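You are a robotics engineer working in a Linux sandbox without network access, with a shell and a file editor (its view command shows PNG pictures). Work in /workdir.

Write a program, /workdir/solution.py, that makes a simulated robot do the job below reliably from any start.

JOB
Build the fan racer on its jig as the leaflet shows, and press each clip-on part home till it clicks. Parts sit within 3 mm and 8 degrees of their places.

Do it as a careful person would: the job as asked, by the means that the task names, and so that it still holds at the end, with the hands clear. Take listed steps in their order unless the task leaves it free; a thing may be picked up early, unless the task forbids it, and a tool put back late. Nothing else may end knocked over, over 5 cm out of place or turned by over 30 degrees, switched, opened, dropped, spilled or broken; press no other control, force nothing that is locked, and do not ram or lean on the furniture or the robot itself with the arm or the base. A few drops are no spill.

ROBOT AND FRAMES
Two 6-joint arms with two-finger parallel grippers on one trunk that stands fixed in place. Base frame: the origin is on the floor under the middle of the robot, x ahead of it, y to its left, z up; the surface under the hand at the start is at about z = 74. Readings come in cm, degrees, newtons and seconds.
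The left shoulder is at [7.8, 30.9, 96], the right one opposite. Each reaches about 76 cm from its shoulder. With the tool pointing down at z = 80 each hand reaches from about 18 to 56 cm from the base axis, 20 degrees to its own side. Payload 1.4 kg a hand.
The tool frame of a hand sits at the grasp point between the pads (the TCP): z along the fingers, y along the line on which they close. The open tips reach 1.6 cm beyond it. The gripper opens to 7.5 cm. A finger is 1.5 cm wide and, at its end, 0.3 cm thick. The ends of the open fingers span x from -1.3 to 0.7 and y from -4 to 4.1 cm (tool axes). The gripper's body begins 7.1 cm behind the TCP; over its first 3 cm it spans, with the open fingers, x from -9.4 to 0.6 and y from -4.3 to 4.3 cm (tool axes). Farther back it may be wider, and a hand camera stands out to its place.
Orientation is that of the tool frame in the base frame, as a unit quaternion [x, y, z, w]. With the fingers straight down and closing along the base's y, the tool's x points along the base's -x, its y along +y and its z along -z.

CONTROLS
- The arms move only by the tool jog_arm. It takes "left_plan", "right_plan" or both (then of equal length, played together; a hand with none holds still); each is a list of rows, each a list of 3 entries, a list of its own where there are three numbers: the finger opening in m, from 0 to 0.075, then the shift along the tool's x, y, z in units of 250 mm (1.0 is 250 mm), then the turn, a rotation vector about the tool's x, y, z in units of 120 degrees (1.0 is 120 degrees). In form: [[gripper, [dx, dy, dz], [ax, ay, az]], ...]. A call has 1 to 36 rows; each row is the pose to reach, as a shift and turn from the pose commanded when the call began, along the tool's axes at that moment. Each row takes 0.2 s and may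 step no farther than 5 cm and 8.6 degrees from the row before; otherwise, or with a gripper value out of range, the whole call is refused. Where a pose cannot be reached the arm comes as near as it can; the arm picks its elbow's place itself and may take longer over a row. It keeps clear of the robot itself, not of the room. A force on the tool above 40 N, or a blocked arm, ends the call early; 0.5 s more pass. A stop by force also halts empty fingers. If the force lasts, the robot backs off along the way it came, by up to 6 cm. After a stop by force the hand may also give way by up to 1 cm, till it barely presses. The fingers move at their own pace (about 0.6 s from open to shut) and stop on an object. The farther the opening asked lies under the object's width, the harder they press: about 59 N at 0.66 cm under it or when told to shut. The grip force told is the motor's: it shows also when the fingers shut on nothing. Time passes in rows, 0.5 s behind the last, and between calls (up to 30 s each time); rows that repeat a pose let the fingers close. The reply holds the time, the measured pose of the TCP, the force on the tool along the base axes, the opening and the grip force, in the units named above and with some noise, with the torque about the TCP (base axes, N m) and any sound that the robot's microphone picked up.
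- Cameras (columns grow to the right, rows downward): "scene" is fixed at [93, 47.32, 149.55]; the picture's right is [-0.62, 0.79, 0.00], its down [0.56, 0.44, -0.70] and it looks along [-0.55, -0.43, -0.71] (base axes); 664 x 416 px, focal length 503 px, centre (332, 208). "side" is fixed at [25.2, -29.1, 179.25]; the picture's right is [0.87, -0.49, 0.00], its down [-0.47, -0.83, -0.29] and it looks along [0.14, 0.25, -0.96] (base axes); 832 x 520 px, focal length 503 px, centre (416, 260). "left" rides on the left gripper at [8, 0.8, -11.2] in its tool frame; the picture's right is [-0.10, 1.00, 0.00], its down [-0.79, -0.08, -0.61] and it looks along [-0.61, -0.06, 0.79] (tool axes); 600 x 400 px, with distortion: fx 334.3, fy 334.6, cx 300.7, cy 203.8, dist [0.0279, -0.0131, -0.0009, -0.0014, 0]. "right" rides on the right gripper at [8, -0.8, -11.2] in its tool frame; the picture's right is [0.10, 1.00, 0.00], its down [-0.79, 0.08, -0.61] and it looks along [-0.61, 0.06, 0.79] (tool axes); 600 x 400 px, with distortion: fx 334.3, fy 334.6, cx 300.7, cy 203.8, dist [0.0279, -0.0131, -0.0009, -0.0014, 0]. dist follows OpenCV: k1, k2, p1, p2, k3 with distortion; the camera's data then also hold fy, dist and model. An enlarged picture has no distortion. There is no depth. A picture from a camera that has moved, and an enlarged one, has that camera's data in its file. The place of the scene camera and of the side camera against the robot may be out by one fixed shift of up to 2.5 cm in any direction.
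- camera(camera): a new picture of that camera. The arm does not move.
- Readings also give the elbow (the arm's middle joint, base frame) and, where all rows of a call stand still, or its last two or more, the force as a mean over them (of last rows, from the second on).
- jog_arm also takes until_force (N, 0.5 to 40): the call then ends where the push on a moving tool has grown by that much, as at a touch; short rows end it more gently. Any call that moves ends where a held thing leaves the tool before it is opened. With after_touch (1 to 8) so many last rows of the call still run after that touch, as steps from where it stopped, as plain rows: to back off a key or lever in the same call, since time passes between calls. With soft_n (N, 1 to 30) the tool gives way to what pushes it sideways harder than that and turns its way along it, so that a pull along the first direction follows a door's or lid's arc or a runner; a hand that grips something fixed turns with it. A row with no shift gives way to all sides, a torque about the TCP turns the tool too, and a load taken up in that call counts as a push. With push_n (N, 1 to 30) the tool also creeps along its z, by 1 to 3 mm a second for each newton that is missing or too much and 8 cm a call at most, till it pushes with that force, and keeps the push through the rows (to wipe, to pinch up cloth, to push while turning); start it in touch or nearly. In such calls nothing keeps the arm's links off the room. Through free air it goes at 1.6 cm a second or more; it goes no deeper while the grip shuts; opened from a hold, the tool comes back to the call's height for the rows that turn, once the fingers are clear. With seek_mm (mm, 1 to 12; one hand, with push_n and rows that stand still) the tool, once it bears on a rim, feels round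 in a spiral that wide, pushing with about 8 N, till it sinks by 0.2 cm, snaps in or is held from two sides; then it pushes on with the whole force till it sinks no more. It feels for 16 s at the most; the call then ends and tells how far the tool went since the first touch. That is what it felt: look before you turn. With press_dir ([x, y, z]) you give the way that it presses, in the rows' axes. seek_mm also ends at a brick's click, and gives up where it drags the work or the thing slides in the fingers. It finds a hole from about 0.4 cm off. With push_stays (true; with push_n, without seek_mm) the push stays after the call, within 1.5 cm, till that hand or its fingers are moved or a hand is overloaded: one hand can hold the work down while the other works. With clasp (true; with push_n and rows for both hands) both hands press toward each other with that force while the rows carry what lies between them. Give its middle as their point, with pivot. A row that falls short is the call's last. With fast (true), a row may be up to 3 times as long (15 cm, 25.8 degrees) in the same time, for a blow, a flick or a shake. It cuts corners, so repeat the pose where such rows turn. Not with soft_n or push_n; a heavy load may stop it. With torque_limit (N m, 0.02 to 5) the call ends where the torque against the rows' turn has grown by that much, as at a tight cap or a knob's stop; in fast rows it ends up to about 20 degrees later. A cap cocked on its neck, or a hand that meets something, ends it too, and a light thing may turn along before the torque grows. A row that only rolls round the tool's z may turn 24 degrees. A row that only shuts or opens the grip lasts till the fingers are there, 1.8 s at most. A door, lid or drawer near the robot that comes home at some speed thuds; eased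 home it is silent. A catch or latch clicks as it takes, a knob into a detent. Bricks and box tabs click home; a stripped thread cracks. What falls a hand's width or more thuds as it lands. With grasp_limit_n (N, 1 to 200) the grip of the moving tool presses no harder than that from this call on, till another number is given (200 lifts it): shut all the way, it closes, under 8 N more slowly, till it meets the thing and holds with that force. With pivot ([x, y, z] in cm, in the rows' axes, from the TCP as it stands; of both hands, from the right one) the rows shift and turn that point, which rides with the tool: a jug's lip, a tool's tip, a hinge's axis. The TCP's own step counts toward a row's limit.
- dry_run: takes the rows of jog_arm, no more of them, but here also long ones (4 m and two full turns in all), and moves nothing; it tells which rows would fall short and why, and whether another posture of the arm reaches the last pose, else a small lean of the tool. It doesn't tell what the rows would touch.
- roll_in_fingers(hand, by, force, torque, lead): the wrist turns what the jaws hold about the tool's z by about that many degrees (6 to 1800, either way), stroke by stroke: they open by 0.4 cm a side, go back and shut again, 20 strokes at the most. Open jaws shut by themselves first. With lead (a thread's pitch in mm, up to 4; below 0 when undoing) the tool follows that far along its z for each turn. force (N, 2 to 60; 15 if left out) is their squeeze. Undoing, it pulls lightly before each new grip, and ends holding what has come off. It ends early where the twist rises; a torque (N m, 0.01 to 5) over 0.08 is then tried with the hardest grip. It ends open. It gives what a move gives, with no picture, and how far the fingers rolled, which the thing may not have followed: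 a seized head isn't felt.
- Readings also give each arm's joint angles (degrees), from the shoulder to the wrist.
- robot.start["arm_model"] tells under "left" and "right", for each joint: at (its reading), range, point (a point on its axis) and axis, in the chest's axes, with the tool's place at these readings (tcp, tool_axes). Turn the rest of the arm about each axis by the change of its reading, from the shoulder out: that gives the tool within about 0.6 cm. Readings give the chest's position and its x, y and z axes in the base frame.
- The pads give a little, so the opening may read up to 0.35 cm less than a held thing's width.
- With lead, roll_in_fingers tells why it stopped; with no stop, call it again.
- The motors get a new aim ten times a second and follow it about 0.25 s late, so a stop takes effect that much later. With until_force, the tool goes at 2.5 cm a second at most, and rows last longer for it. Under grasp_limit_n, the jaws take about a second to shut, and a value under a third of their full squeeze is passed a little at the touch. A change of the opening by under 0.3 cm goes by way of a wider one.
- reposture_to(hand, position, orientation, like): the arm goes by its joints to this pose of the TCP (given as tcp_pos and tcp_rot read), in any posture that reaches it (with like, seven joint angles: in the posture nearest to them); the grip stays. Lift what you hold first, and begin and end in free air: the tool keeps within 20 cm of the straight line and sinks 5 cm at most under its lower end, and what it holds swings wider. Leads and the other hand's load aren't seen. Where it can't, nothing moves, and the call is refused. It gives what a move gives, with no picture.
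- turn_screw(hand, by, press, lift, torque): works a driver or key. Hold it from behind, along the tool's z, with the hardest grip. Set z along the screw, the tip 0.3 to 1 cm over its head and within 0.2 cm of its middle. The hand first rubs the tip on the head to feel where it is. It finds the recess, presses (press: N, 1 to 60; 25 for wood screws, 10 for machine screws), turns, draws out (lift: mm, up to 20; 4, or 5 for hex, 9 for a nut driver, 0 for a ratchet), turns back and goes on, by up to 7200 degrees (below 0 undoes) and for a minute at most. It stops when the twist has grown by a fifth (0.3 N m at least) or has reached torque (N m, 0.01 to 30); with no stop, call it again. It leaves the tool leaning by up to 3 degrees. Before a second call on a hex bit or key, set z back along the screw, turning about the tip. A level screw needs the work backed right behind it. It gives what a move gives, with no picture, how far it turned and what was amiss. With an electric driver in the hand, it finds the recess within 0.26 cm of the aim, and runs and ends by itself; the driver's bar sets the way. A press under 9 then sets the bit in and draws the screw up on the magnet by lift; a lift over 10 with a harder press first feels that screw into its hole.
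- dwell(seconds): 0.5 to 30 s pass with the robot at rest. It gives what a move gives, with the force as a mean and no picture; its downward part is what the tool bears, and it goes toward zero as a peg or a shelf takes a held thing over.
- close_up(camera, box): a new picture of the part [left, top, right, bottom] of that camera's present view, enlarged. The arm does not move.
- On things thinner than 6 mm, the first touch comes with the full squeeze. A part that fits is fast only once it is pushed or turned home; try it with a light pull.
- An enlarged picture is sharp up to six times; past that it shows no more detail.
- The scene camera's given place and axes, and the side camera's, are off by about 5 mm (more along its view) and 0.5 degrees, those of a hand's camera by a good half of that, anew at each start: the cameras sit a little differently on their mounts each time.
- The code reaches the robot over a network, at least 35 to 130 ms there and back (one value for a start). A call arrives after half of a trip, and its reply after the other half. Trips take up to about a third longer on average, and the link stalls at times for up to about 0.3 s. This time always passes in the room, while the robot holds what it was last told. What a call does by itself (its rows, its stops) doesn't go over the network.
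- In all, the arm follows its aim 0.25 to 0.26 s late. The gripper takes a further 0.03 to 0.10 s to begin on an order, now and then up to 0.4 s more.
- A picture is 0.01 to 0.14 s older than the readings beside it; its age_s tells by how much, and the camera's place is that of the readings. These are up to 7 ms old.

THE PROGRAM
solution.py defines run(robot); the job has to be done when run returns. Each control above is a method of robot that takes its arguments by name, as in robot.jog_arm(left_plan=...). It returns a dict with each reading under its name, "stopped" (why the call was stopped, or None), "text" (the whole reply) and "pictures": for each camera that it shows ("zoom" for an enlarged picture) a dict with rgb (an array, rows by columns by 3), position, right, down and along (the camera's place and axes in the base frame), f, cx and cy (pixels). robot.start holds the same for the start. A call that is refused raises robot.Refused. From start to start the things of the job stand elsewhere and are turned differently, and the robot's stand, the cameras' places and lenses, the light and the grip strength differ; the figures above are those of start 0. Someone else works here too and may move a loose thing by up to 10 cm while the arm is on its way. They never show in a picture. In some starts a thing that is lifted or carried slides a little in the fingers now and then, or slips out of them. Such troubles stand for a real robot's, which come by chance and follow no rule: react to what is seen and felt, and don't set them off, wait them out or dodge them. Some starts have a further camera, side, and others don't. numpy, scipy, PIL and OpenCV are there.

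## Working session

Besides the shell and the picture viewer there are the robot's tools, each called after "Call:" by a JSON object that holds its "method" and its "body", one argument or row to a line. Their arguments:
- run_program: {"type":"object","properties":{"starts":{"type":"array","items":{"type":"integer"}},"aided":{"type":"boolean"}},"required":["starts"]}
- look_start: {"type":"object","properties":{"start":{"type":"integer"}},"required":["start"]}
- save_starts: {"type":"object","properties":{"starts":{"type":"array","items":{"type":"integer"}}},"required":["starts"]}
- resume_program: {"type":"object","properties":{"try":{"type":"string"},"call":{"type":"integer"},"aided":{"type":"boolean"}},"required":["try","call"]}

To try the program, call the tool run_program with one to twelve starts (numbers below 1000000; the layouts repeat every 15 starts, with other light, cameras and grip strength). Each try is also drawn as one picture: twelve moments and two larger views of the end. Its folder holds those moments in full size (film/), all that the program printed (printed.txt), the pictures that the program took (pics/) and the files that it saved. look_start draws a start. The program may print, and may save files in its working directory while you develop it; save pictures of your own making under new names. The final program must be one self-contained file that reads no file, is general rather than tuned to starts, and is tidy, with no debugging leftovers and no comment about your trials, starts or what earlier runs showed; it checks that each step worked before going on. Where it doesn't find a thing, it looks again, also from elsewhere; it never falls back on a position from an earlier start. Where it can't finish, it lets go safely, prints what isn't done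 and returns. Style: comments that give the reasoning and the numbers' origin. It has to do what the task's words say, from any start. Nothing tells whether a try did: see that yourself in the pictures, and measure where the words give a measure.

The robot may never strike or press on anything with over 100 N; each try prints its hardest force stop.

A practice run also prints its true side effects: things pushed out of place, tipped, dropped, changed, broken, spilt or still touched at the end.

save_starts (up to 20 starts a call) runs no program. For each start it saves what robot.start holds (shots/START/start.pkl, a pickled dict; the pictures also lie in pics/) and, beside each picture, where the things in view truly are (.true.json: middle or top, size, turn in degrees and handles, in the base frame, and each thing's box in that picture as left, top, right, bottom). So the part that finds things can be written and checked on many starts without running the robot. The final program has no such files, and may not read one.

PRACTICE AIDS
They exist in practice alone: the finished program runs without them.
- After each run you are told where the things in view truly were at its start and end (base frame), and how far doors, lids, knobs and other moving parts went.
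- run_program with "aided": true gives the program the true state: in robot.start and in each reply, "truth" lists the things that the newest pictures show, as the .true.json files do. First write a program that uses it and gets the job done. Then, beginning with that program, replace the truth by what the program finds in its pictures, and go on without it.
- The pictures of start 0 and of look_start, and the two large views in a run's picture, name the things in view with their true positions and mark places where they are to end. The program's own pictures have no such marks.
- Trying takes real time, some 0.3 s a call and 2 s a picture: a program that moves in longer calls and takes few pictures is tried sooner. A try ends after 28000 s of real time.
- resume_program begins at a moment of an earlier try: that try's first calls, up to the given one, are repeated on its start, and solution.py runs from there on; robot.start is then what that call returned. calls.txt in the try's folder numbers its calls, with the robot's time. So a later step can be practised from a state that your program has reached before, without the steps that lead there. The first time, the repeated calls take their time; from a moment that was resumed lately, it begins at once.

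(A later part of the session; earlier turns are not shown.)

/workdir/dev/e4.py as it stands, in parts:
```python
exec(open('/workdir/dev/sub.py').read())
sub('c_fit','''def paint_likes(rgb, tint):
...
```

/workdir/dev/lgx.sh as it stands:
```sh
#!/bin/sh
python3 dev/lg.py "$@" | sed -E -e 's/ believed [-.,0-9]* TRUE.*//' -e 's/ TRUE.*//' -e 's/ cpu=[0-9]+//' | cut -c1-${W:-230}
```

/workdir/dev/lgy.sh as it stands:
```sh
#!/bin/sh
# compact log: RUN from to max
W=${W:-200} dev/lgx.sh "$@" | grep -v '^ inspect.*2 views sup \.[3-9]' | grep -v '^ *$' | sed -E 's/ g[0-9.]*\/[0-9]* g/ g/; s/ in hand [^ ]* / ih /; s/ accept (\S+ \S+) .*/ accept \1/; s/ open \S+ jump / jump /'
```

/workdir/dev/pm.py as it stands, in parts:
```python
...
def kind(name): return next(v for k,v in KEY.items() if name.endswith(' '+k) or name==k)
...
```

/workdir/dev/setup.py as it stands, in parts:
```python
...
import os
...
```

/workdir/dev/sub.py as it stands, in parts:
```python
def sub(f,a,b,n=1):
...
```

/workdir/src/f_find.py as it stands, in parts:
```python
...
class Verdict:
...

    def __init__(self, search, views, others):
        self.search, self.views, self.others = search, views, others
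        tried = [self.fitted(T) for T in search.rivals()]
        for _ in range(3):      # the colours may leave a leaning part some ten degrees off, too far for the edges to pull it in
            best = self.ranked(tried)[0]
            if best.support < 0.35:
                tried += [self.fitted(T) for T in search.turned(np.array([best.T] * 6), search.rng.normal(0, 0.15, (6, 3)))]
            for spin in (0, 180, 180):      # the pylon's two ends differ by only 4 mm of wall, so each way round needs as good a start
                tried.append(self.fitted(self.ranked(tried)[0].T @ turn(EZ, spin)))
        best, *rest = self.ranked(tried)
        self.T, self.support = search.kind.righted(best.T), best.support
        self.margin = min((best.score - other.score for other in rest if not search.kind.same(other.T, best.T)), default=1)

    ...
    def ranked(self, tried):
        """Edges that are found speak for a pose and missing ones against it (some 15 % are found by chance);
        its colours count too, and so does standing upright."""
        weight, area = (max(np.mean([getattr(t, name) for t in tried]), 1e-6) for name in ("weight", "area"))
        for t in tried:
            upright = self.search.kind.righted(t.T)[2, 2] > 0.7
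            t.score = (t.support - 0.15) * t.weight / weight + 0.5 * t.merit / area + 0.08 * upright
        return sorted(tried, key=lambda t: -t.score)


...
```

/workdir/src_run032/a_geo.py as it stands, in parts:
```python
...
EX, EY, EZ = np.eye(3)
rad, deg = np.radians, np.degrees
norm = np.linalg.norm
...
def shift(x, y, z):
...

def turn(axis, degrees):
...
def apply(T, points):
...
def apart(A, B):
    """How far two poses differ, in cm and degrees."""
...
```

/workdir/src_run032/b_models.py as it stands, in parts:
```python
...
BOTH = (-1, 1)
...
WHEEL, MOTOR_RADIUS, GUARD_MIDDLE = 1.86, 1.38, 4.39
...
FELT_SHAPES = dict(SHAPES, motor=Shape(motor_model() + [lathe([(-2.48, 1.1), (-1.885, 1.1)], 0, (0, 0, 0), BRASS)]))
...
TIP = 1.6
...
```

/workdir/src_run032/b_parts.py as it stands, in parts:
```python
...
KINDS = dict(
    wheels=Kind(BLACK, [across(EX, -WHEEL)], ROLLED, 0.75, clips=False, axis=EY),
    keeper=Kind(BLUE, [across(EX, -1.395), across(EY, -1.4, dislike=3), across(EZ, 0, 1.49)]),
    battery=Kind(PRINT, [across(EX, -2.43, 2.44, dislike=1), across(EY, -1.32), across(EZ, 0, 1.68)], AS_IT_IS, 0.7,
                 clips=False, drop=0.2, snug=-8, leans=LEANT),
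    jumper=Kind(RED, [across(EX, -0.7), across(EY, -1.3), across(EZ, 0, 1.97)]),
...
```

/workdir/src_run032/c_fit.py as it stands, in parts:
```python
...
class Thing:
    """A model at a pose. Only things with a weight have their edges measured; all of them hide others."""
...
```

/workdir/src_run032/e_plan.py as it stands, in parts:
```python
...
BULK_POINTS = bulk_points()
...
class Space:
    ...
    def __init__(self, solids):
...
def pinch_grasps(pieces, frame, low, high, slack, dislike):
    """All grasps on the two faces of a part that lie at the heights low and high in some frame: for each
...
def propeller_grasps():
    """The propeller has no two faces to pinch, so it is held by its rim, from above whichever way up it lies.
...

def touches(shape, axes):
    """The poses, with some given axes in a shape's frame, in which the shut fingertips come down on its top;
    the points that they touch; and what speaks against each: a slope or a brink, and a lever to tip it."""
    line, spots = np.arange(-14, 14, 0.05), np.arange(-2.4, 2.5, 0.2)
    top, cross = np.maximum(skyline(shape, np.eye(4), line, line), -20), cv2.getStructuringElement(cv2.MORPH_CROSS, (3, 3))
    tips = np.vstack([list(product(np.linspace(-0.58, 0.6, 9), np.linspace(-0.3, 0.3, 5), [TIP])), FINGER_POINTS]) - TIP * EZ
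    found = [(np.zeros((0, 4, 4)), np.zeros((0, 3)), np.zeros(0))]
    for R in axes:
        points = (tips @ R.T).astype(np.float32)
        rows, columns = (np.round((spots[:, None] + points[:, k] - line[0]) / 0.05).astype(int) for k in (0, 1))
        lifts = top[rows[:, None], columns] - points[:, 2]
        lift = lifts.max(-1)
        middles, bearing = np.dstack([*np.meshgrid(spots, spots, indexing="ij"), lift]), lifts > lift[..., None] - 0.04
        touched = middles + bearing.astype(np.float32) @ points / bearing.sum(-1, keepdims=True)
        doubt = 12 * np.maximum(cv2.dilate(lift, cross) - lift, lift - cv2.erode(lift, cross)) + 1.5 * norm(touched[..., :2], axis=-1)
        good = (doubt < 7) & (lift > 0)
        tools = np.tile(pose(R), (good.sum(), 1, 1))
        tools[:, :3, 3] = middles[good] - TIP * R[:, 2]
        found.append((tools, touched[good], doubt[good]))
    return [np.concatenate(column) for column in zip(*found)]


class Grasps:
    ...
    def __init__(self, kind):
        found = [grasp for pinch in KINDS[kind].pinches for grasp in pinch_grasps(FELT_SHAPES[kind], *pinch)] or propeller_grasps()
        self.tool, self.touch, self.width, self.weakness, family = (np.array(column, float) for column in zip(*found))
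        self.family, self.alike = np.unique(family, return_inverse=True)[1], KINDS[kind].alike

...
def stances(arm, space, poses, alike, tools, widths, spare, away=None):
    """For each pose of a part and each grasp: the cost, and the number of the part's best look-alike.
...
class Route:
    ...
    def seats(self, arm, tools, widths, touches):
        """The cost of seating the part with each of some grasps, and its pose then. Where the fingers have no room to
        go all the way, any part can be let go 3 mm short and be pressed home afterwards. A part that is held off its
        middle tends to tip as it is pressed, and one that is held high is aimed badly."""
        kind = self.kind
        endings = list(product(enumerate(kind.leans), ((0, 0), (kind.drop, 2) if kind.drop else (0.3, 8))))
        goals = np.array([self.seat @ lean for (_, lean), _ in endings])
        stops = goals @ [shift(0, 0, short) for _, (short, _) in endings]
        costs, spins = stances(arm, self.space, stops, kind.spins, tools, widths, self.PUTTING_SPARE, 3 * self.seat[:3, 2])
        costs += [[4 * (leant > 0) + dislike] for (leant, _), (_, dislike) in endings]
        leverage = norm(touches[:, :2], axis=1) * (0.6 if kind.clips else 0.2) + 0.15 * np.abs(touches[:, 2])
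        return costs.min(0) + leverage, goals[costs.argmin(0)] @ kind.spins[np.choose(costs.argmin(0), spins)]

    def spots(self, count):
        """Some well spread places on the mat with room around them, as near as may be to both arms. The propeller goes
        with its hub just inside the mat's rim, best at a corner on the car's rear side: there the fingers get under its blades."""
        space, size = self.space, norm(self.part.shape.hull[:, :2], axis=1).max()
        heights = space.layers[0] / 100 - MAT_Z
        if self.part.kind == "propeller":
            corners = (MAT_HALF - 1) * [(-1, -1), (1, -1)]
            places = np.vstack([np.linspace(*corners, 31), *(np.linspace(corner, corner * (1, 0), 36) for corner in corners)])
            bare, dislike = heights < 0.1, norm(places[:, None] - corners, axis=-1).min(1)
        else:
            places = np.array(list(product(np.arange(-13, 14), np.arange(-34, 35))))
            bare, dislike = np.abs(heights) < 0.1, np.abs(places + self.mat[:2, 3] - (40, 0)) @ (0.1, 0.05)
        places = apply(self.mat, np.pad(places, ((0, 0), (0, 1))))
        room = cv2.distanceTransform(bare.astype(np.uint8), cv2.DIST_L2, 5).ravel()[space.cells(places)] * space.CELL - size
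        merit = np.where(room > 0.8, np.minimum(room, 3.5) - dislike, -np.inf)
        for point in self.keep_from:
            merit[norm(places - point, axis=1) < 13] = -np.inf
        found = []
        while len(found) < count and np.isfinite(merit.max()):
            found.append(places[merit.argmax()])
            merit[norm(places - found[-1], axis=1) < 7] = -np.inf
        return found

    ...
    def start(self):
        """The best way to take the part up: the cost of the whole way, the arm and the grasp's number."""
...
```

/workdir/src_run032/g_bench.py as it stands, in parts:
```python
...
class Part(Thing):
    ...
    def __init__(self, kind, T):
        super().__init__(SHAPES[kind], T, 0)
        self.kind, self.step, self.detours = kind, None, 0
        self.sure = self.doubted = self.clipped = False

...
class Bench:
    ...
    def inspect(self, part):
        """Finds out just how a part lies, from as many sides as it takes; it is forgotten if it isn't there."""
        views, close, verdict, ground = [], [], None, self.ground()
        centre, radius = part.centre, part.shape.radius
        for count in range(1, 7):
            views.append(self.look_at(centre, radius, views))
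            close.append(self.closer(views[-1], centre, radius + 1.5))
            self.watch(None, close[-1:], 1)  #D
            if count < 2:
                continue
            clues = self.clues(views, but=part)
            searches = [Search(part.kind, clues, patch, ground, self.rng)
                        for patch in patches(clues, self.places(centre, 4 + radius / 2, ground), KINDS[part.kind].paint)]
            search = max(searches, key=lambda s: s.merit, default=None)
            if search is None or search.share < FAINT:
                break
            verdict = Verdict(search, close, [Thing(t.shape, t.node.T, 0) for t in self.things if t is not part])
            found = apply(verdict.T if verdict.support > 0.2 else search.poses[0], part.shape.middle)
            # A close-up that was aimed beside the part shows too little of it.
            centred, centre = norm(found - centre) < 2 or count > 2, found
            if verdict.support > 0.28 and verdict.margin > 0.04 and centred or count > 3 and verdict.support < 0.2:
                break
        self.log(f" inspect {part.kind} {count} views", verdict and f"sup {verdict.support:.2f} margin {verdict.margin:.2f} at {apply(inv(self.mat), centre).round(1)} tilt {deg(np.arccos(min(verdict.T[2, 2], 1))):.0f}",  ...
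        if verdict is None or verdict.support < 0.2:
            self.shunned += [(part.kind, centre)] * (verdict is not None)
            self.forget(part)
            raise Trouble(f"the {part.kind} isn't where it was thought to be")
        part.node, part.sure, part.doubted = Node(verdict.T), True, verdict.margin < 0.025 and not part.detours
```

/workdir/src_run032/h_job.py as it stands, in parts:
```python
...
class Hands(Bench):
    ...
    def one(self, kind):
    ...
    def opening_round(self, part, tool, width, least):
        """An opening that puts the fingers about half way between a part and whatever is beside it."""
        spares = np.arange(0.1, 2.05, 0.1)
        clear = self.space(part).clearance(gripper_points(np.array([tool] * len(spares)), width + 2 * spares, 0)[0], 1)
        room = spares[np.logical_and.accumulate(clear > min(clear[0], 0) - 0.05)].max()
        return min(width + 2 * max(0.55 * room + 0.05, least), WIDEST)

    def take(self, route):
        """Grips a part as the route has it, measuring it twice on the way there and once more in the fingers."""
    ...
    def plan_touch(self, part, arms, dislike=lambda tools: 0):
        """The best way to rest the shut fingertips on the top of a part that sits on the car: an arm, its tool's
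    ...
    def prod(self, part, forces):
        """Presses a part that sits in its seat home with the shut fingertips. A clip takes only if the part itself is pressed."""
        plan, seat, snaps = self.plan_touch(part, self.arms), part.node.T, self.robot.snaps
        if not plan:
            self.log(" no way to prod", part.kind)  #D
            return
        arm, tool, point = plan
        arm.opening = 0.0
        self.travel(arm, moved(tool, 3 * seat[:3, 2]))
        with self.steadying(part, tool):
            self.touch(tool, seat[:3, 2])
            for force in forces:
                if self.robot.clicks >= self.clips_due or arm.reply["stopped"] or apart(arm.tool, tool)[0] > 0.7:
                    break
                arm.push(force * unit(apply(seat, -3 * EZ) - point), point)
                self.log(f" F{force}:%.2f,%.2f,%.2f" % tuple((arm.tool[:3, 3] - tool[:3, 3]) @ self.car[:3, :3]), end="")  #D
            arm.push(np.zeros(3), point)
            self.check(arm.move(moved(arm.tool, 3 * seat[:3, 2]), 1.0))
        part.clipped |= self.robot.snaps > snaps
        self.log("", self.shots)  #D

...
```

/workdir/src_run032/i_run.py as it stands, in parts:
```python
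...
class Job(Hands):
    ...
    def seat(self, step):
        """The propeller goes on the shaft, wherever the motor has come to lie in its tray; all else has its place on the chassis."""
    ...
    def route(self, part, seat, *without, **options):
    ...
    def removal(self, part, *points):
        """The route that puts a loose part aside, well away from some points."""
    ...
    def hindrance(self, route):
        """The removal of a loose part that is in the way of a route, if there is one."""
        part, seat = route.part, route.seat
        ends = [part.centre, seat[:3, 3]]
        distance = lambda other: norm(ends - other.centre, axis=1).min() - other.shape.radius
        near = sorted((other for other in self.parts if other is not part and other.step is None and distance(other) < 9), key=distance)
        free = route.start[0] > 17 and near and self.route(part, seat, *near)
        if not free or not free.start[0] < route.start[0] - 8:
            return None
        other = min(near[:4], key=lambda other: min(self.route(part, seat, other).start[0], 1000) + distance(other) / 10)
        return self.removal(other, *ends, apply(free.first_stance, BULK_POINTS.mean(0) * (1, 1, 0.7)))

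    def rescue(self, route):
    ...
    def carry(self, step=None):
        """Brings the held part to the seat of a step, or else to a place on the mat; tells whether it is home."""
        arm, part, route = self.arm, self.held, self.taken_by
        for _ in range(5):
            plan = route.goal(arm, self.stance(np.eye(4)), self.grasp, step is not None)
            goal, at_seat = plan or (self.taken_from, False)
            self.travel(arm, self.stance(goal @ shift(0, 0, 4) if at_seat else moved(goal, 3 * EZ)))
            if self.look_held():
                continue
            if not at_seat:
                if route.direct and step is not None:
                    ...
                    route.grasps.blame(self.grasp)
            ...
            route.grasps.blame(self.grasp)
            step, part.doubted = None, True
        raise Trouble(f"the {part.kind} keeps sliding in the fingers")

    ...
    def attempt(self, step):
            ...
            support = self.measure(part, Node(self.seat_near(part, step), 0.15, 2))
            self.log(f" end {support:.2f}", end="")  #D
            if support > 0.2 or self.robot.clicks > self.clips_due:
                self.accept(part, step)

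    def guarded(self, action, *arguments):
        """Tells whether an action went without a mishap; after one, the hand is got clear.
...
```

View /workdir/dev/v.png

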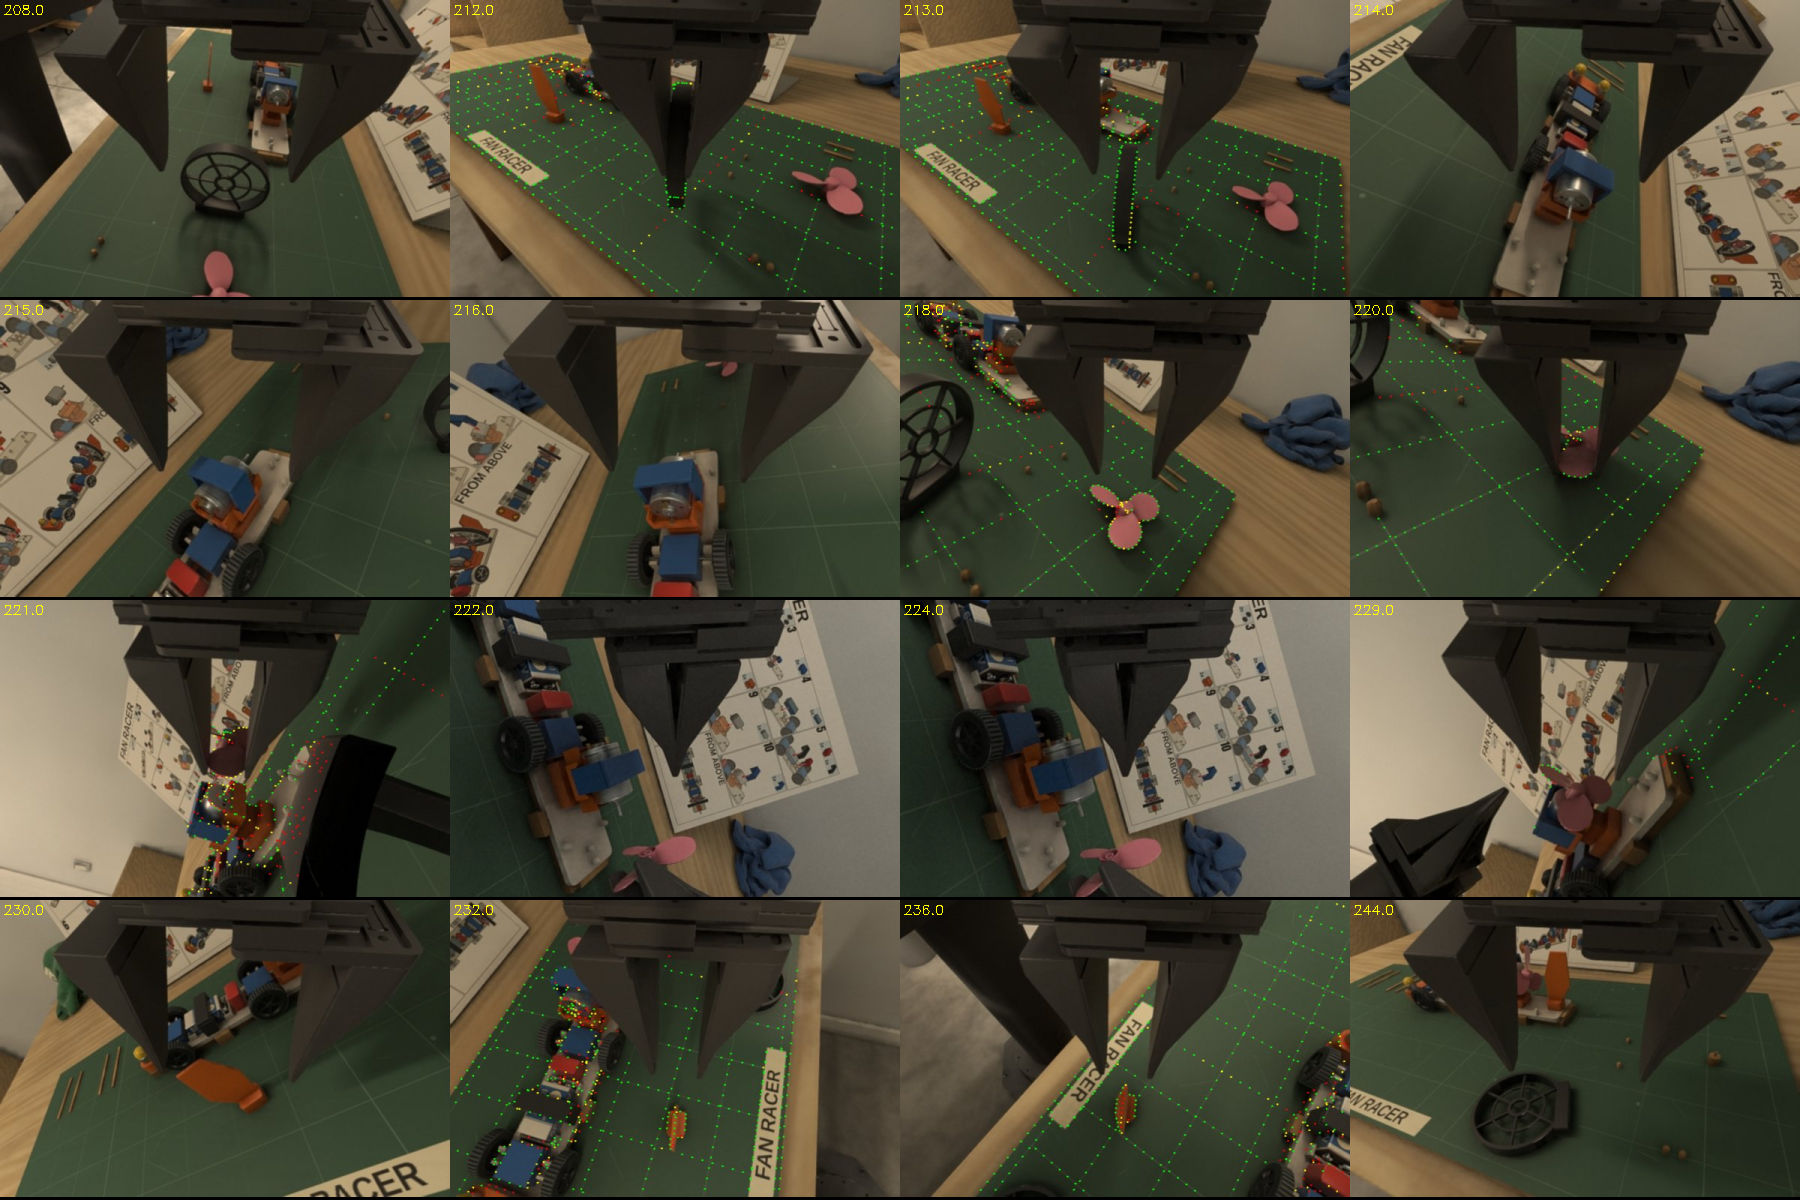

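```bash
cd /workdir && for f in runs/03[0-2]_start*/log.txt runs/029_start*/log.txt; do grep -A3 "aside" $f | grep -o "aside [a-z]*\|set down at [^]]*]" | paste -sd' ' | sed "s|^|$(dirname $f|cut -c6-) |"; done | grep aside; cat dev/t64.py; cat dev/fake.py | head -40; for s in 63 67 70; do grep -h "^STEP\|^END" runs/032_start$s/log.txt | awk '{printf "%s:%s ",$3,$4}'; echo; done
```

```text
030_start46 aside guard set down at [ -7. -19.   0.]
030_start47 aside guard
030_start48 aside guard set down at [ -8. -20.   0.]
030_start49 aside guard set down at [ -7. -11.   0.]
030_start50 aside lamp set down at [-10.  23.   0.] aside guard set down at [ -8. -20.   0.]
030_start51 aside guard set down at [ -6. -14.   0.]
030_start53 aside guard set down at [ -6. -15.   0.]
030_start54 aside guard set down at [ -7. -11.   0.]
030_start55 aside guard set down at [ -8. -15.   0.] aside fin set down at [-10.  -8.   0.]
030_start58 aside guard set down at [-8. -8.  0.]
031_start10 aside guard set down at [ -8. -17.   0.]
031_start11 aside guard set down at [ -9. -19.   0.]
031_start12 aside guard set down at [-7. -4.  0.] aside battery set down at [-11.  13.   0.]
031_start2 aside guard set down at [ -7. -11.   0.]
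031_start4 aside guard set down at [ -7. -12.   0.]
032_start62 aside guard set down at [ -7. -11.   0.]
032_start63 aside guard set down at [ -9. -20.   0.]
032_start64 aside guard set down at [ -7. -11.   0.]
032_start65 aside lamp set down at [-11.  30.   0.] aside guard set down at [ -8. -17.   0.]
032_start66 aside guard set down at [ -6. -15.   0.]
032_start67 aside guard set down at [ -8. -16.   0.]
032_start69 aside guard set down at [-8. -9.  0.]
032_start70 aside guard set down at [ -8. -13.   0.]
032_start71 aside guard set down at [ -9. -20.   0.]
029_start30 aside guard set down at [ -8. -14.   0.]
029_start33 aside guard set down at [ -8. -20.   0.]
029_start38 aside guard set down at [ -6. -15.   0.]
029_start39 aside guard set down at [-8. -8.  0.]
029_start40 aside guard set down at [ -8. -17.   0.] aside fin set down at [-10. -10.   0.]
029_start41 aside guard set down at [ -8. -20.   0.]
029_start42 aside guard set down at [ -5. -19.   0.] aside fin set down at [ -7. -12.   0.]
029_start43 aside guard set down at [-10. -10.   0.]
029_start44 aside guard set down at [-8. -9.  0.]
exec(open('dev/setup.py').read())
import time
for s in (4,11,9,0):
    b=scene(s,13); p=b.one('propeller'); b.parts=[q for q in b.parts if q.kind not in('guard','fin')]
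    p.node=Node(b.mat@shift(-3,-24,0)); r=b.route(p,b.seat(13)); g=r.grasps; a=b.arms[1]
    print('layout',s,[apply(inv(b.mat),x)[:2].round() for x in r.spots(6)])
    ks=np.flatnonzero(np.isfinite(r.seating[a]))
    near,right=1-MAT_HALF
    for k in ks:
        out=[]
        for xy in ((near,-25),(near,right),(-5,right)):
            poses=np.array([b.mat@shift(*xy,0)@turn(EZ,y) for y in range(0,120,5)])
            c=r.takes(a,poses,g.tool[[k]],g.width[k])[0][:,0]
            out.append('%.1f/%d'%(c.min(),np.isfinite(c).sum()))
        print(k,g.width[k],g.weakness[k],'seat %.1f'%r.seating[a][k],g.tool[k][:3,2].round(2),out)
class Fake:
    Refused=KeyError
    def __init__(s,n): s.start=pickle.load(open(f'/workdir/shots/{n}/start.pkl','rb'))
def fakebench(n,cls=None):
    b=(cls or Job)(Fake(n)); b.lay_out(matpose(n)); return b
def teleport(arm,T): arm.joints=arm.flex.angles(T)
wheels:t=149 wheels:t=234 keeper:t=314 keeper:t=383 battery:t=448 jumper:t=1109 strap:t=1291 bumper:t=1351 lamp:t=1447 lamp:t=1521 pylon:t=1601 motor:t=1706 clamp:t=1815 propeller:t=1909 fin:t=2084 guard:t=2160 229.759914127: 
wheels:t=117 wheels:t=210 keeper:t=372 keeper:t=431 battery:t=641 jumper:t=750 strap:t=1453 bumper:t=1506 lamp:t=1584 lamp:t=1654 pylon:t=1713 motor:t=1786 clamp:t=1882 propeller:t=1989 fin:t=2207 guard:t=2405 301.899821352: 
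wheels:t=120 wheels:t=185 keeper:t=236 keeper:t=292 battery:t=359 jumper:t=490 strap:t=634 bumper:t=736 lamp:t=806 lamp:t=868 pylon:t=988 motor:t=1083 clamp:t=1209 propeller:t=1284 fin:t=1836 guard:t=1908 261.464575935: 
```

```bash
cd /workdir && W=230 dev/lgy.sh 032_start63 4 6 45; echo ------; W=230 dev/lgy.sh 032_start67 5 6 45; echo -----; W=230 dev/lgy.sh 032_start70 13 14 40
```

```text
STEP 4 battery t=448
 take left cost 21.5 w 2.64/4.9 weak 1.7 tilt 6 [.47 .02 0] [.49 .03 0] g2.5/51 off .10 sup .45 ih -.09,.17,.02 69
 jump -.02,.15,.27 set down at [-9. 21.  0.] tilt 0 sup .62 .1,-.1,-2.5° -.43,-.06,-.02 71
 take left cost 15.4 w 2.64/4.9 weak 2.1 tilt 48 [.51 .09 1] [.57 .23 1] g2.5/51 off .15 sup .52 ih .19,0,.10 76
 in (-.01,.13) (.05,.02) F0:-.03,.01,.65 F3:-.04,-.04,.63 F6:-.14,-.03,.58 miss 80
  in [.05 0.  ] (.04,-.01) F0:.20,.52,.40 F3:.13,.43,.36 snug -.22,.46,.10 HOME 82
 jump -.07,-.01,-.06 end .24 accept .18 3.4
 gauge .46 13.6,-.4,-.4° -.05,.30,.36 87
 accept .51 15.8
 take left cost 16.0 w 2.64/4.9 weak 2.1 tilt 50 [.51 .34 1] [.51 .31 1] TR fingers don't get to the battery 91 
 accept .51 15.9
 take left cost 19.9 w 2.64/4.9 weak 4.1 tilt 50 [.49 .23 1] [.48 .28 1] g2.5/49 off .11 sup .48 ih .19,.09,.04 96
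 (noslid .40>.41 .22 2) in (-.06,-.17) (-.07,-.02) F0:-.01,.42,.60 F3:-.07,.36,.54 F6:-.19,.40,.52 miss 100
 in (.06,-.21) (-.07,-.04) F0:.06,.41,.68 F3:0,.37,.64 F6:-.07,.35,.56 miss 103
  in [ 0.   -.05] (.03,-.04) F0:.14,.21,.48 F3:.10,.19,.35 snug -.20,.29,.13 HOME 105
 jump .39,-.38,.21 end .23 accept .14 2.7
 gauge .47 13.4,-.4,.1° -.02,.24,.36 110
 accept .46 15.7
 take left cost 19.8 w 2.64/4.9 weak 4.1 tilt 50 [.48 .31 1] [.53 .30 1] g2.47/50 off .13 sup .46 ih .17,.17,-.05 115
 in (-.04,-.22) (.01,-.08) F0:.18,.56,.49 F3:.23,.46,.37 snug -.12,.57,.15 HOME 119
 jump .06,-.22,-.04 end .23 accept .36 3.8
 gauge .44 15.3,-.4,-.0° -.06,.54,.40 124
 take left cost 19.8 w 2.64/4.9 weak 4.1 tilt 50 [.51 .14 1] [.51 .21 1] g2.47/51 off .11 sup .47 ih .13,-.06,-.04 129
 in (-.07,-.18) (-.13,-.41) (.02,.13) (-.11,-.14) F0:.09,.47,.36 snug -.24,.49,.20 HOME 135
 jump .15,-.02,.15 end .20 inspect battery 2 views sup .51 margin .25 at [4.7 4.5 2.6] tilt 17 138
 take left cost 19.8 w 2.64/4.9 weak 4.1 tilt 50 [.50 .26 2] [.53 .25 1] g2.47/50 off .05 sup .44 ih .05,.02,-.07 141
 in (-.05,-.09) (-.08,-.12) (-.12,-.10) (.13,.03) F0:.20,-.08,-.01 snug -.14,.03,-.23 HOME 147
 jump .09,-.10,.04 end .48 accept .14 1.2
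 gauge .50 .3,.0,.3° -.05,-.03,0 152
STEP 5 jumper t=1109
 askew [99, 99, 99, 99, 99, 99, 99, 99, 99, 99, 42, 99, 59]
 take right cost 29.9 w 1.40/3.3 weak 4.5 tilt 53 [.67 .06 1] [.03 .08 1] TR jumper doesn't lie as it did 156 
   (astray .79) [-26.  51.  68.  20.   9.  88.] [-.2  .9  .5 -1.   .2  .3]
 inspect jumper 3 views sup .75 margin .26 at [12.8  7.5  1. ] tilt 2 159
 take left cost 34.6 w 2.60/4.9 weak 4.7 tilt 44 [.73 .01 2] [.66 .02 1] g2.47/51 off .18 sup .50 ih -.06,0,-.37 162
 (noslid .70>.71 .29 2) jump .25,-.17,.20 set down at [-11.  21.   0.] tilt 0 sup .83 -.2,-.2,.5° -.17,0,.02 164
 take left cost 20.0 w 1.40/3.7 weak 4.5 tilt 36 [.82 .04 0] [.82 .08 0] g1.32/52 off .16 sup .73 ih .01,-.09,.17 167
 in (.05,0) F0:.02,-.04,.10 <snap> F3:0,.04,0 HOME 170
------
STEP 5 jumper t=750
 take right cost 20.2 w 2.60/4.8 weak 2.8 tilt 44 [.76 .10 2] [.70 .13 2] g2.52/50 off .14 (shown 8.7) sup .26 ih .05,-.10,-.02 117
 jump -.07,-.10,.08 set down at [-11. -20.   0.] tilt 13 sup .39 3.8,1.5,.1° -.26,.29,-.04 119
 inspect jumper 6 views sup .78 margin 0 at [-11.2 -19.8   1. ] tilt 0 125
 take left cost 8.7 w 2.60/4.9 weak 1.8 tilt 42 [.78 .02 0] [.78 .02 0] <regain> g2.54/52 off .08 sup .45 ih .03,.01,.02 128
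 jump .28,-.20,.21 set down at [-11.  13.   0.] tilt 0 sup .77 -.0,-.1,-.6° -.13,.08,.01 130
 inspect jumper 6 views sup .73 margin 0 at [-11.1  13.1   1. ] tilt 0 136
 take left cost 8.5 w 2.60/4.9 weak 1.8 tilt 42 [.75 .03 1] [.73 .02 1] g2.54/52 off .11 sup .61 ih -.06,.02,-.13 139
 in (.02,0) F0:-.22,-.20,.75 F3:-.16,-.17,.80 F6:-.13,-.14,.73 miss 142
 in (.03,.07) F0:-.18,-.17,.76 F3:-.14,-.18,.84 F6:-.11,-.12,.77 miss 144
  in [.1  .05] (-.02,-.01) F0:-.16,-.20,.69 F3:-.10,-.19,.75 F6:-.05,-.18,.74 miss 146
  in [-.1   .15] h.29 (0,-.06) F0:-.36,-.07,.70 F3:-.31,-.02,.74 F6:-.30,-.02,.72 miss 148
  in [ .15 -.15] h.28 (.10,.11) (-.07,0) F0:-.18,-.35,.80 F3:-.17,-.29,.78 F6:-.14,-.27,.77 miss 151
  in [.15 .15] (-.01,.02) F0:.02,0,.75 F3:.03,.04,.77 F6:.09,.09,.74 miss 153
 jump .18,-.02,.23 set down at [-11.  13.   0.] tilt 0 sup .75 .0,-.1,-.9° -.26,.17,0 155
 inspect jumper 6 views sup .73 margin .01 at [-11.3  13.2   1. ] tilt 0 161
 take left cost 11.1 w 2.60/4.9 weak 2.2 tilt 18 [.82 .02 0] [.79 .01 0] g2.54/52 off .19 sup .81 ih -.07,0,.09 164
 in (.08,.01) F0:-.23,-.06,.72 F3:-.25,-.02,.70 F6:-.20,.01,.73 miss 167
  in [.05 0.  ] (.17,-.11) (.05,-.06) F0:-.10,-.18,.78 F3:-.04,-.16,.73 F6:.01,-.12,.70 miss 170
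  in [0.   .15] (.02,.11) (-.01,-.06) F0:-.38,.11,.77 F3:-.34,.13,.79 F6:-.21,.16,.73 miss 173
  in [ .15 -.1 ] (0,.08) F0:-.05,-.06,.76 F3:0,-.02,.72 F6:.02,.01,.75 miss 175
  in [.15 .15] (0,0) F0:.02,0,.75 F3:.11,.04,.71 F6:.14,.09,.68 miss 177
  in [-.15  .2 ] (.22,-.03) (-.08,.01) F0:-.34,.07,.85 F3:-.35,.15,.83 F6:-.31,.15,.85 miss 180
 jump -.13,-.09,.43 set down at [-11.  13.   0.] tilt 0 sup .82 -.0,.0,-.4° -.07,-.08,.01 182
 inspect jumper 3 views sup .64 margin .04 at [-11.1  12.9   1. ] tilt 180 185
 take left cost 27.8 w 1.40/3.7 weak 1.5 tilt 54   (astray .51) [-43.   9. 151. -25.  32. -26.] [ .2  .6 -1.4  .3  .1  .7]
 [.67 .06 1] [.38 .03 1] g1.32/54 off .10 sup .84 ih -.01,-.03,.05 188
 (noslid .93>.50 .27 1) jump -.03,-.04,.16 set down at [-11.   6.   2.] tilt 103 sup .32 -5.7,3.4,.1° -.22,-.16,.04 190
 take left cost 16.7 w 1.40/3.7 weak 2.7 tilt 48 [.78 .02 1] [.73 .02 1] g1.27/47 off .34 sup .70 ih -.07,-.28,-.45 195
 in (0,.06) F0:-.06,-.04,.15 <snap> F3:-.06,.08,.02 HOME 198
 <pop> jump .10,.12,0 <pop> end .62 accept .14 2.5
 touch jumper left .6 at [-.1  0.   2. ] z [ .1  .5 -.9] <snap> -.04,.09,.01 F3:-.02,.03,-.12 F6:-.05,-.04,-.24 201
 touch keeper left .7 at [ .1 -0.   1.5] z [ .3  .3 -.9] -.01,-.06,.02 <snap> F3:-.05,-.17,-.17 203
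STEP 6 strap t=1453
 take left cost 7.5 w 4.82/7.1 weak 1.7 tilt 36 [.51 .03 0] [.50 .03 1] g4.8/52 off .01 sup .42 ih -.05,-.02,.05 208
 in (-.01,-.04) F0:-.01,.01,.20 <snap> F3:-.07,-.03,.11 HOME 211
 jump .02,0,.01 end .52 accept .02 .6
-----
STEP 13 propeller t=1284
 aside guard
 take right cost 12.1 w 1.18/3.5 weak 1.4 tilt 6 [.58 .06 0] [.65 .06 0] g1.11/57 off .18 sup .63 ih -.03,.17,.08 193
 jump .11,0,.18 set down at [ -8. -13.   0.] tilt 0 sup .59 -.2,.1,-.6° -.23,-.10,0 195
 gauge .40 -1.5,.7,.9° .04,-.14,.02 199
 take right cost 13.8 w 2.45/3.4 weak 4.5 tilt 20 [.66 .02 0] [.63 .06 1] g2.19/56 off .05 sup .52 ih .01,.07,.05 202
 touch clamp left 2.1 at [-.1 -0.   3. ] z [ .6  .2 -.8] .18,.26,.41 -.04,.06,-.16 -.05,.03,-.28 holds [-.4 -.5  7.8] 205
 in <regain> (-.14,.07) (-.03,-.08) <pop> F0:-.18,-.30,.85 F3:-.09,-.33,.89 miss 208
 in (-.09,-.02) F0:-.15,-.16,.82 F3:-.08,-.17,.88 miss 210
  in [.05 .15] <regain> (-.16,.09) (-.05,-.04) F0:-.11,.09,.85 F3:-.04,.10,.91 miss 213
  in [ .05 -.2 ] (-.08,-.07) (-.17,.08) (-.10,.15) (-.01,0) F0:-.10,-.24,.84 F3:0,-.29,.89 miss 218
  in [.2  .05] (-.02,-.11) (-.10,.10) (-.09,.16) (-.03,.06) F0:.21,-.21,.73 F3:.32,-.25,.76 miss 223
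  in [0.   .25] (.01,-.03) F0:-.05,.13,.77 F3:.06,.16,.81 miss 225
  in [-.25  0.  ] (-.08,.04) <regain> (-.15,.06) (-.23,.19) (-.12,.06) F0:-.54,.16,.34 F3:-.50,.20,.33 F5:-.43,.28,.08 <snap> HOME 230
 <pop> jump 0,-.01,0 helper -.04,.05,-.32 [.5 .6 8.3] end .06 touch pylon left 8.1 at [-1.5  1.6  4. ] z [ .8  .4 -.5] -.01,.08,.02 <snap> F3:.04,-.08,-.20 233
 gauge .40 .7,.1,-1.1° .03,-.13,.02 239
 take right cost 19.5 w 2.45/3.1 weak 5.5 tilt 64 [.38 .05 1] [.37 .08 2] g2.19/56 off .04 sup .26 ih .02,0,.13 242
 <pop> touch clamp left 2.2 at [ .1 -0.   3. ] z [ .6  .2 -.8] .07,.13,.06 <snap, pop> -.03,-.04,-.16 -.11,-.09,-.25 holds [-.3 -.2  8.1] 245
 in (.11,-.10) (-.01,-.03) F0:.05,-.46,.86 F3:.19,-.46,.87 miss 248
 in (.08,-.04) F0:.02,-.17,.27 <snap> F3:.09,-.06,.16 HOME 250
 jump -.02,.01,-.01 helper -.08,-.09,-.28 [-1.2  .1  8. ] end .36 accept .29 3.0
 touch pylon left 9.5 at [-1.7  1.7  4. ] z [ .8  .5 -.4] .04,.03,0 <snap> F3:.10,-.10,-.17 253
STEP 14 fin t=1836
 take right cost 7.0 w .20/2.5 weak 1.0 tilt 36 [.66 .07 0] [.69 .05 0] g.14/59 off .11 sup .70 ih .03,-.03,.09 258
 in (-.01,.22) (-.04,.02) <snap> F0:.01,-.06,.06 HOME 262
 jump .16,.07,.24 end .59 accept .05 .7
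```

```bash
cd /workdir && cat > /tmp/ed.py <<'EOF'
exec(open('/workdir/dev/sub.py').read())
sub('e_plan','''def touches(shape, axes):''','''def ring_grasps():
    """A guard that has fallen over is held by the wall of its ring, with one finger between two spokes. The
    fingers lean along the wall, so that they still come from above once it has been stood up."""
    found = []
    for between, face, way, (tilt, aside) in product((30, 150), BOTH, BOTH, ((-10, 0.6), (10, 0.25), (25, -0.05), (38, -0.3), (50, -0.45))):
        wall = shift(0, 0, GUARD_MIDDLE) @ turn(EX, between) @ shift(0, 3.8, 0) @ turn(EY, 90 * face) @ turn(EZ, 90 - 90 * way)
        deep = 0.42 - 0.6 * abs(np.sin(rad(tilt)))      # the tip's lower corner stays 1.7 mm over the ground
        found.append((wall @ shift(aside, 0, deep) @ turn(EY, -tilt) @ shift(0, 0, -TIP), wall[:3, 3], RING_WALL, 5.5, -1 - len(found)))
    return found


def touches(shape, axes):''')
sub('e_plan','''        found = [grasp for pinch in KINDS[kind].pinches for grasp in pinch_grasps(FELT_SHAPES[kind], *pinch)] or propeller_grasps()
''','''        found = [grasp for pinch in KINDS[kind].pinches for grasp in pinch_grasps(FELT_SHAPES[kind], *pinch)]
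        found += dict(propeller=propeller_grasps, guard=ring_grasps).get(kind, list)()
''')
sub('e_plan','''        costs += [[4 * (leant > 0) + dislike] for (leant, _), (_, dislike) in endings]
''','''        if kind.snug:       # the fingers go along with it, and mustn't end wedged beside a peg
            snug = stops @ shift(0.05 * kind.snug, 0, 0)
            costs = np.maximum(costs, np.minimum(stances(arm, self.space, snug, kind.spins, tools, widths, self.PUTTING_SPARE, 3 * EZ)[0], 30))
        costs += [[4 * (leant > 0) + dislike] for (leant, _), (_, dislike) in endings]
''')
sub('e_plan','''        for point in self.keep_from:
            merit[norm(places - point, axis=1) < 13] = -np.inf
''','''        for point in self.keep_from:        # a tall part has to be out of reach of the hand's camera and wrist as well
            merit[norm(places - point, axis=1) < max(13, 11.5 + self.part.shape.hull[:, 2].max())] = -np.inf
''')
sub('h_job','''        room = spares[np.logical_and.accumulate(clear > min(clear[0], 0) - 0.05)].max()
''','''        room = spares[np.logical_and.accumulate(clear > min(clear[0], 0) - 0.05)].max()
        if part.kind == "guard" and width < 2 * RING_WALL:      # one finger stands between its two outer rings
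            room = min(room, 0.7)
''')
sub('h_job','''        plan, seat, snaps = self.plan_touch(part, self.arms), part.node.T, self.robot.snaps
''','''        plan, seat, snaps = self.plan_touch(part, self.arms), part.node.T, self.robot.snaps
        due = max(self.clips_due, self.robot.clicks + 1)
''')
sub('h_job','''                if self.robot.clicks >= self.clips_due or arm.reply["stopped"] or apart(arm.tool, tool)[0] > 0.7:''','''                if self.robot.clicks >= due or arm.reply["stopped"] or apart(arm.tool, tool)[0] > 0.7:''')
sub('i_run','''            self.log(f" end {support:.2f}", end="")  #D
''','''            self.log(f" end {support:.2f}", end="")  #D
            host = KINDS[kind].host
            if support < 0.2 and part.clipped and host and self.robot.clicks == self.clips_due:
                self.prod(self.one(host), (3, 6))       # the pop that followed its click may have left its host askew
''')
sub('i_run','''            step, part.doubted = None, True
''','''            step, part.doubted, part.misfits = None, True, part.misfits + 1
''')
sub('g_bench','''        self.kind, self.step, self.detours = kind, None, 0
''','''        self.kind, self.step, self.detours, self.misfits = kind, None, 0, 0
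''')
sub('g_bench','''[Thing(t.shape, t.node.T, 0) for t in self.things if t is not part])''','''[Thing(t.shape, t.node.T, 0) for t in self.things if t is not part], part.misfits)''')
sub('f_find','''    def __init__(self, search, views, others):
        self.search, self.views, self.others = search, views, others
''','''    def __init__(self, search, views, others, misfits):
        self.search, self.views, self.others, self.misfits = search, views, others, misfits
''')
sub('f_find','''        its colours count too, and so does standing upright."""''','''        its colours count too, and so does standing upright; less so if it has failed to fit its seat."""''')
sub('f_find','''+ 0.08 * upright''','''+ 0.08 * upright / (1 + 2 * self.misfits)''')
sub('i_run','''        return self.removal(other, *ends, apply(free.first_stance, BULK_POINTS.mean(0) * (1, 1, 0.7)))
''','''        removal = self.removal(other, *ends, apply(free.first_stance, BULK_POINTS.mean(0) * (1, 1, 0.7)))
        return removal if np.isfinite(removal.start[0]) or not np.isfinite(route.start[0]) else None
''')
EOF
python3 /tmp/ed.py; grep -n "GUARD_MIDDLE" src/b_models.py | head -3; grep -n "def stances" -B2 -A3 src/e_plan.py | head; cat dev/lib.py | head -20; cat dev/x11.py; cat dev/mk.sh dev/final.sh
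```

```text
28:WHEEL, MOTOR_RADIUS, GUARD_MIDDLE = 1.86, 1.38, 4.39
149:        return [prism([(fair * r * np.sin(a), GUARD_MIDDLE - fair * r * np.cos(a)) for r in radii for a in (k * step, (k + 1) * step)],
154:    spokes = [prism(apply(turn(EX, 60 * k), spoke)[:, 1:] + (0, GUARD_MIDDLE), 0, rear, BLACK, trust=0.7) for k in range(6)]
234-
235-
236:def stances(arm, space, poses, alike, tools, widths, spare, away=None):
237-    """For each pose of a part and each grasp: the cost, and the number of the part's best look-alike.
238-    The tool stands off by away, or else 4 cm back."""
239-    frames, costs = (poses[:, None] @ alike).reshape(-1, 1, 4, 4), []
import os
os.environ['OMP_NUM_THREADS']=os.environ['OPENBLAS_NUM_THREADS']='1'
import sys,pickle,json,glob
sys.path.insert(0,'/workdir/dev')
for f in sorted(glob.glob('/workdir/src/*.py')): exec(compile(open(f).read(),f,'exec'))
from dv import load
from mont import mont
np.set_printoptions(suppress=True,precision=3,linewidth=170)
def meas(r,side): return pose(Rotation.from_quat(r[side+'_tcp_rot']).as_matrix(),r[side+'_tcp_pos'])
def draw(view,fit,scale=1,flip=None,crop=None):
    im=np.clip(view.rgb[...,::-1],0,255).astype(np.uint8)
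    if scale!=1: im=cv2.resize(im,None,fx=scale,fy=scale,interpolation=cv2.INTER_CUBIC)
    im=np.ascontiguousarray(im)
    for m in (fit.marks if fit else []):
        if m.view is view:
            px=view.pixels(apply(m.thing.node.T,m.points))*scale
            for p,a in zip(px,m.agreed):
                c=(0,255,0) if a>.4 else (0,255,255) if a>.1 else (0,0,255)
                cv2.circle(im,tuple(np.round((p-.5)*8).astype(int)),5 if scale<1.5 else 8,c,-1,cv2.LINE_AA,3)
    if crop is not None:

def run(robot):
    r=Listener(robot); arm=Arm(r,'left'); arm.regain_aim(); print('t',arm.reply['time'])
    def rep(tag): print(tag,arm.reply['time'],(inverse('left',arm.aim)-arm.joints).round(2),arm.tool[:3,3].round(2),repr(arm.reply['text'][:0]+'|'.join(l for l in arm.reply['text'].splitlines() if not l.startswith(('left_','right_','chest','time')))))
    J=np.array([4,-10,130,50,2,3.])
    arm.follow(np.linspace(arm.angles,J,12)[1:],rest=1); rep('up')
    for K in ([4,0,140,30,2,3],[4,5,147,17,2,3],[4,8,149,10,2,3],[4,10,152,4,2,3],[4,0,140,30,2,3],J):
        arm.follow(np.linspace(arm.angles,np.array(K,float),5)[1:],rest=1); rep(str(K))
    arm.regain_aim(); rep('regain')
    arm.follow(np.linspace(arm.angles,J+3,5)[1:],rest=1); rep('after')
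    print(arm.reply.keys())
    for e in (40,30,25,20,16,12):
        K=np.array([0,45,e,60,0,0.]); arm.follow(np.linspace(arm.angles,K,12 if e==40 else 3)[1:],rest=1); rep(str(K))
    arm.follow(np.linspace(arm.angles,J,20)[1:],rest=1); rep('back')
#!/bin/sh
cd /workdir; cat src/*.py "$@" > solution.py; python3 -m py_compile solution.py
#!/bin/sh
cd /workdir; cat src/*.py | grep -v '#D$' > ${1:-solution.py}; python3 -m py_compile ${1:-solution.py}
```

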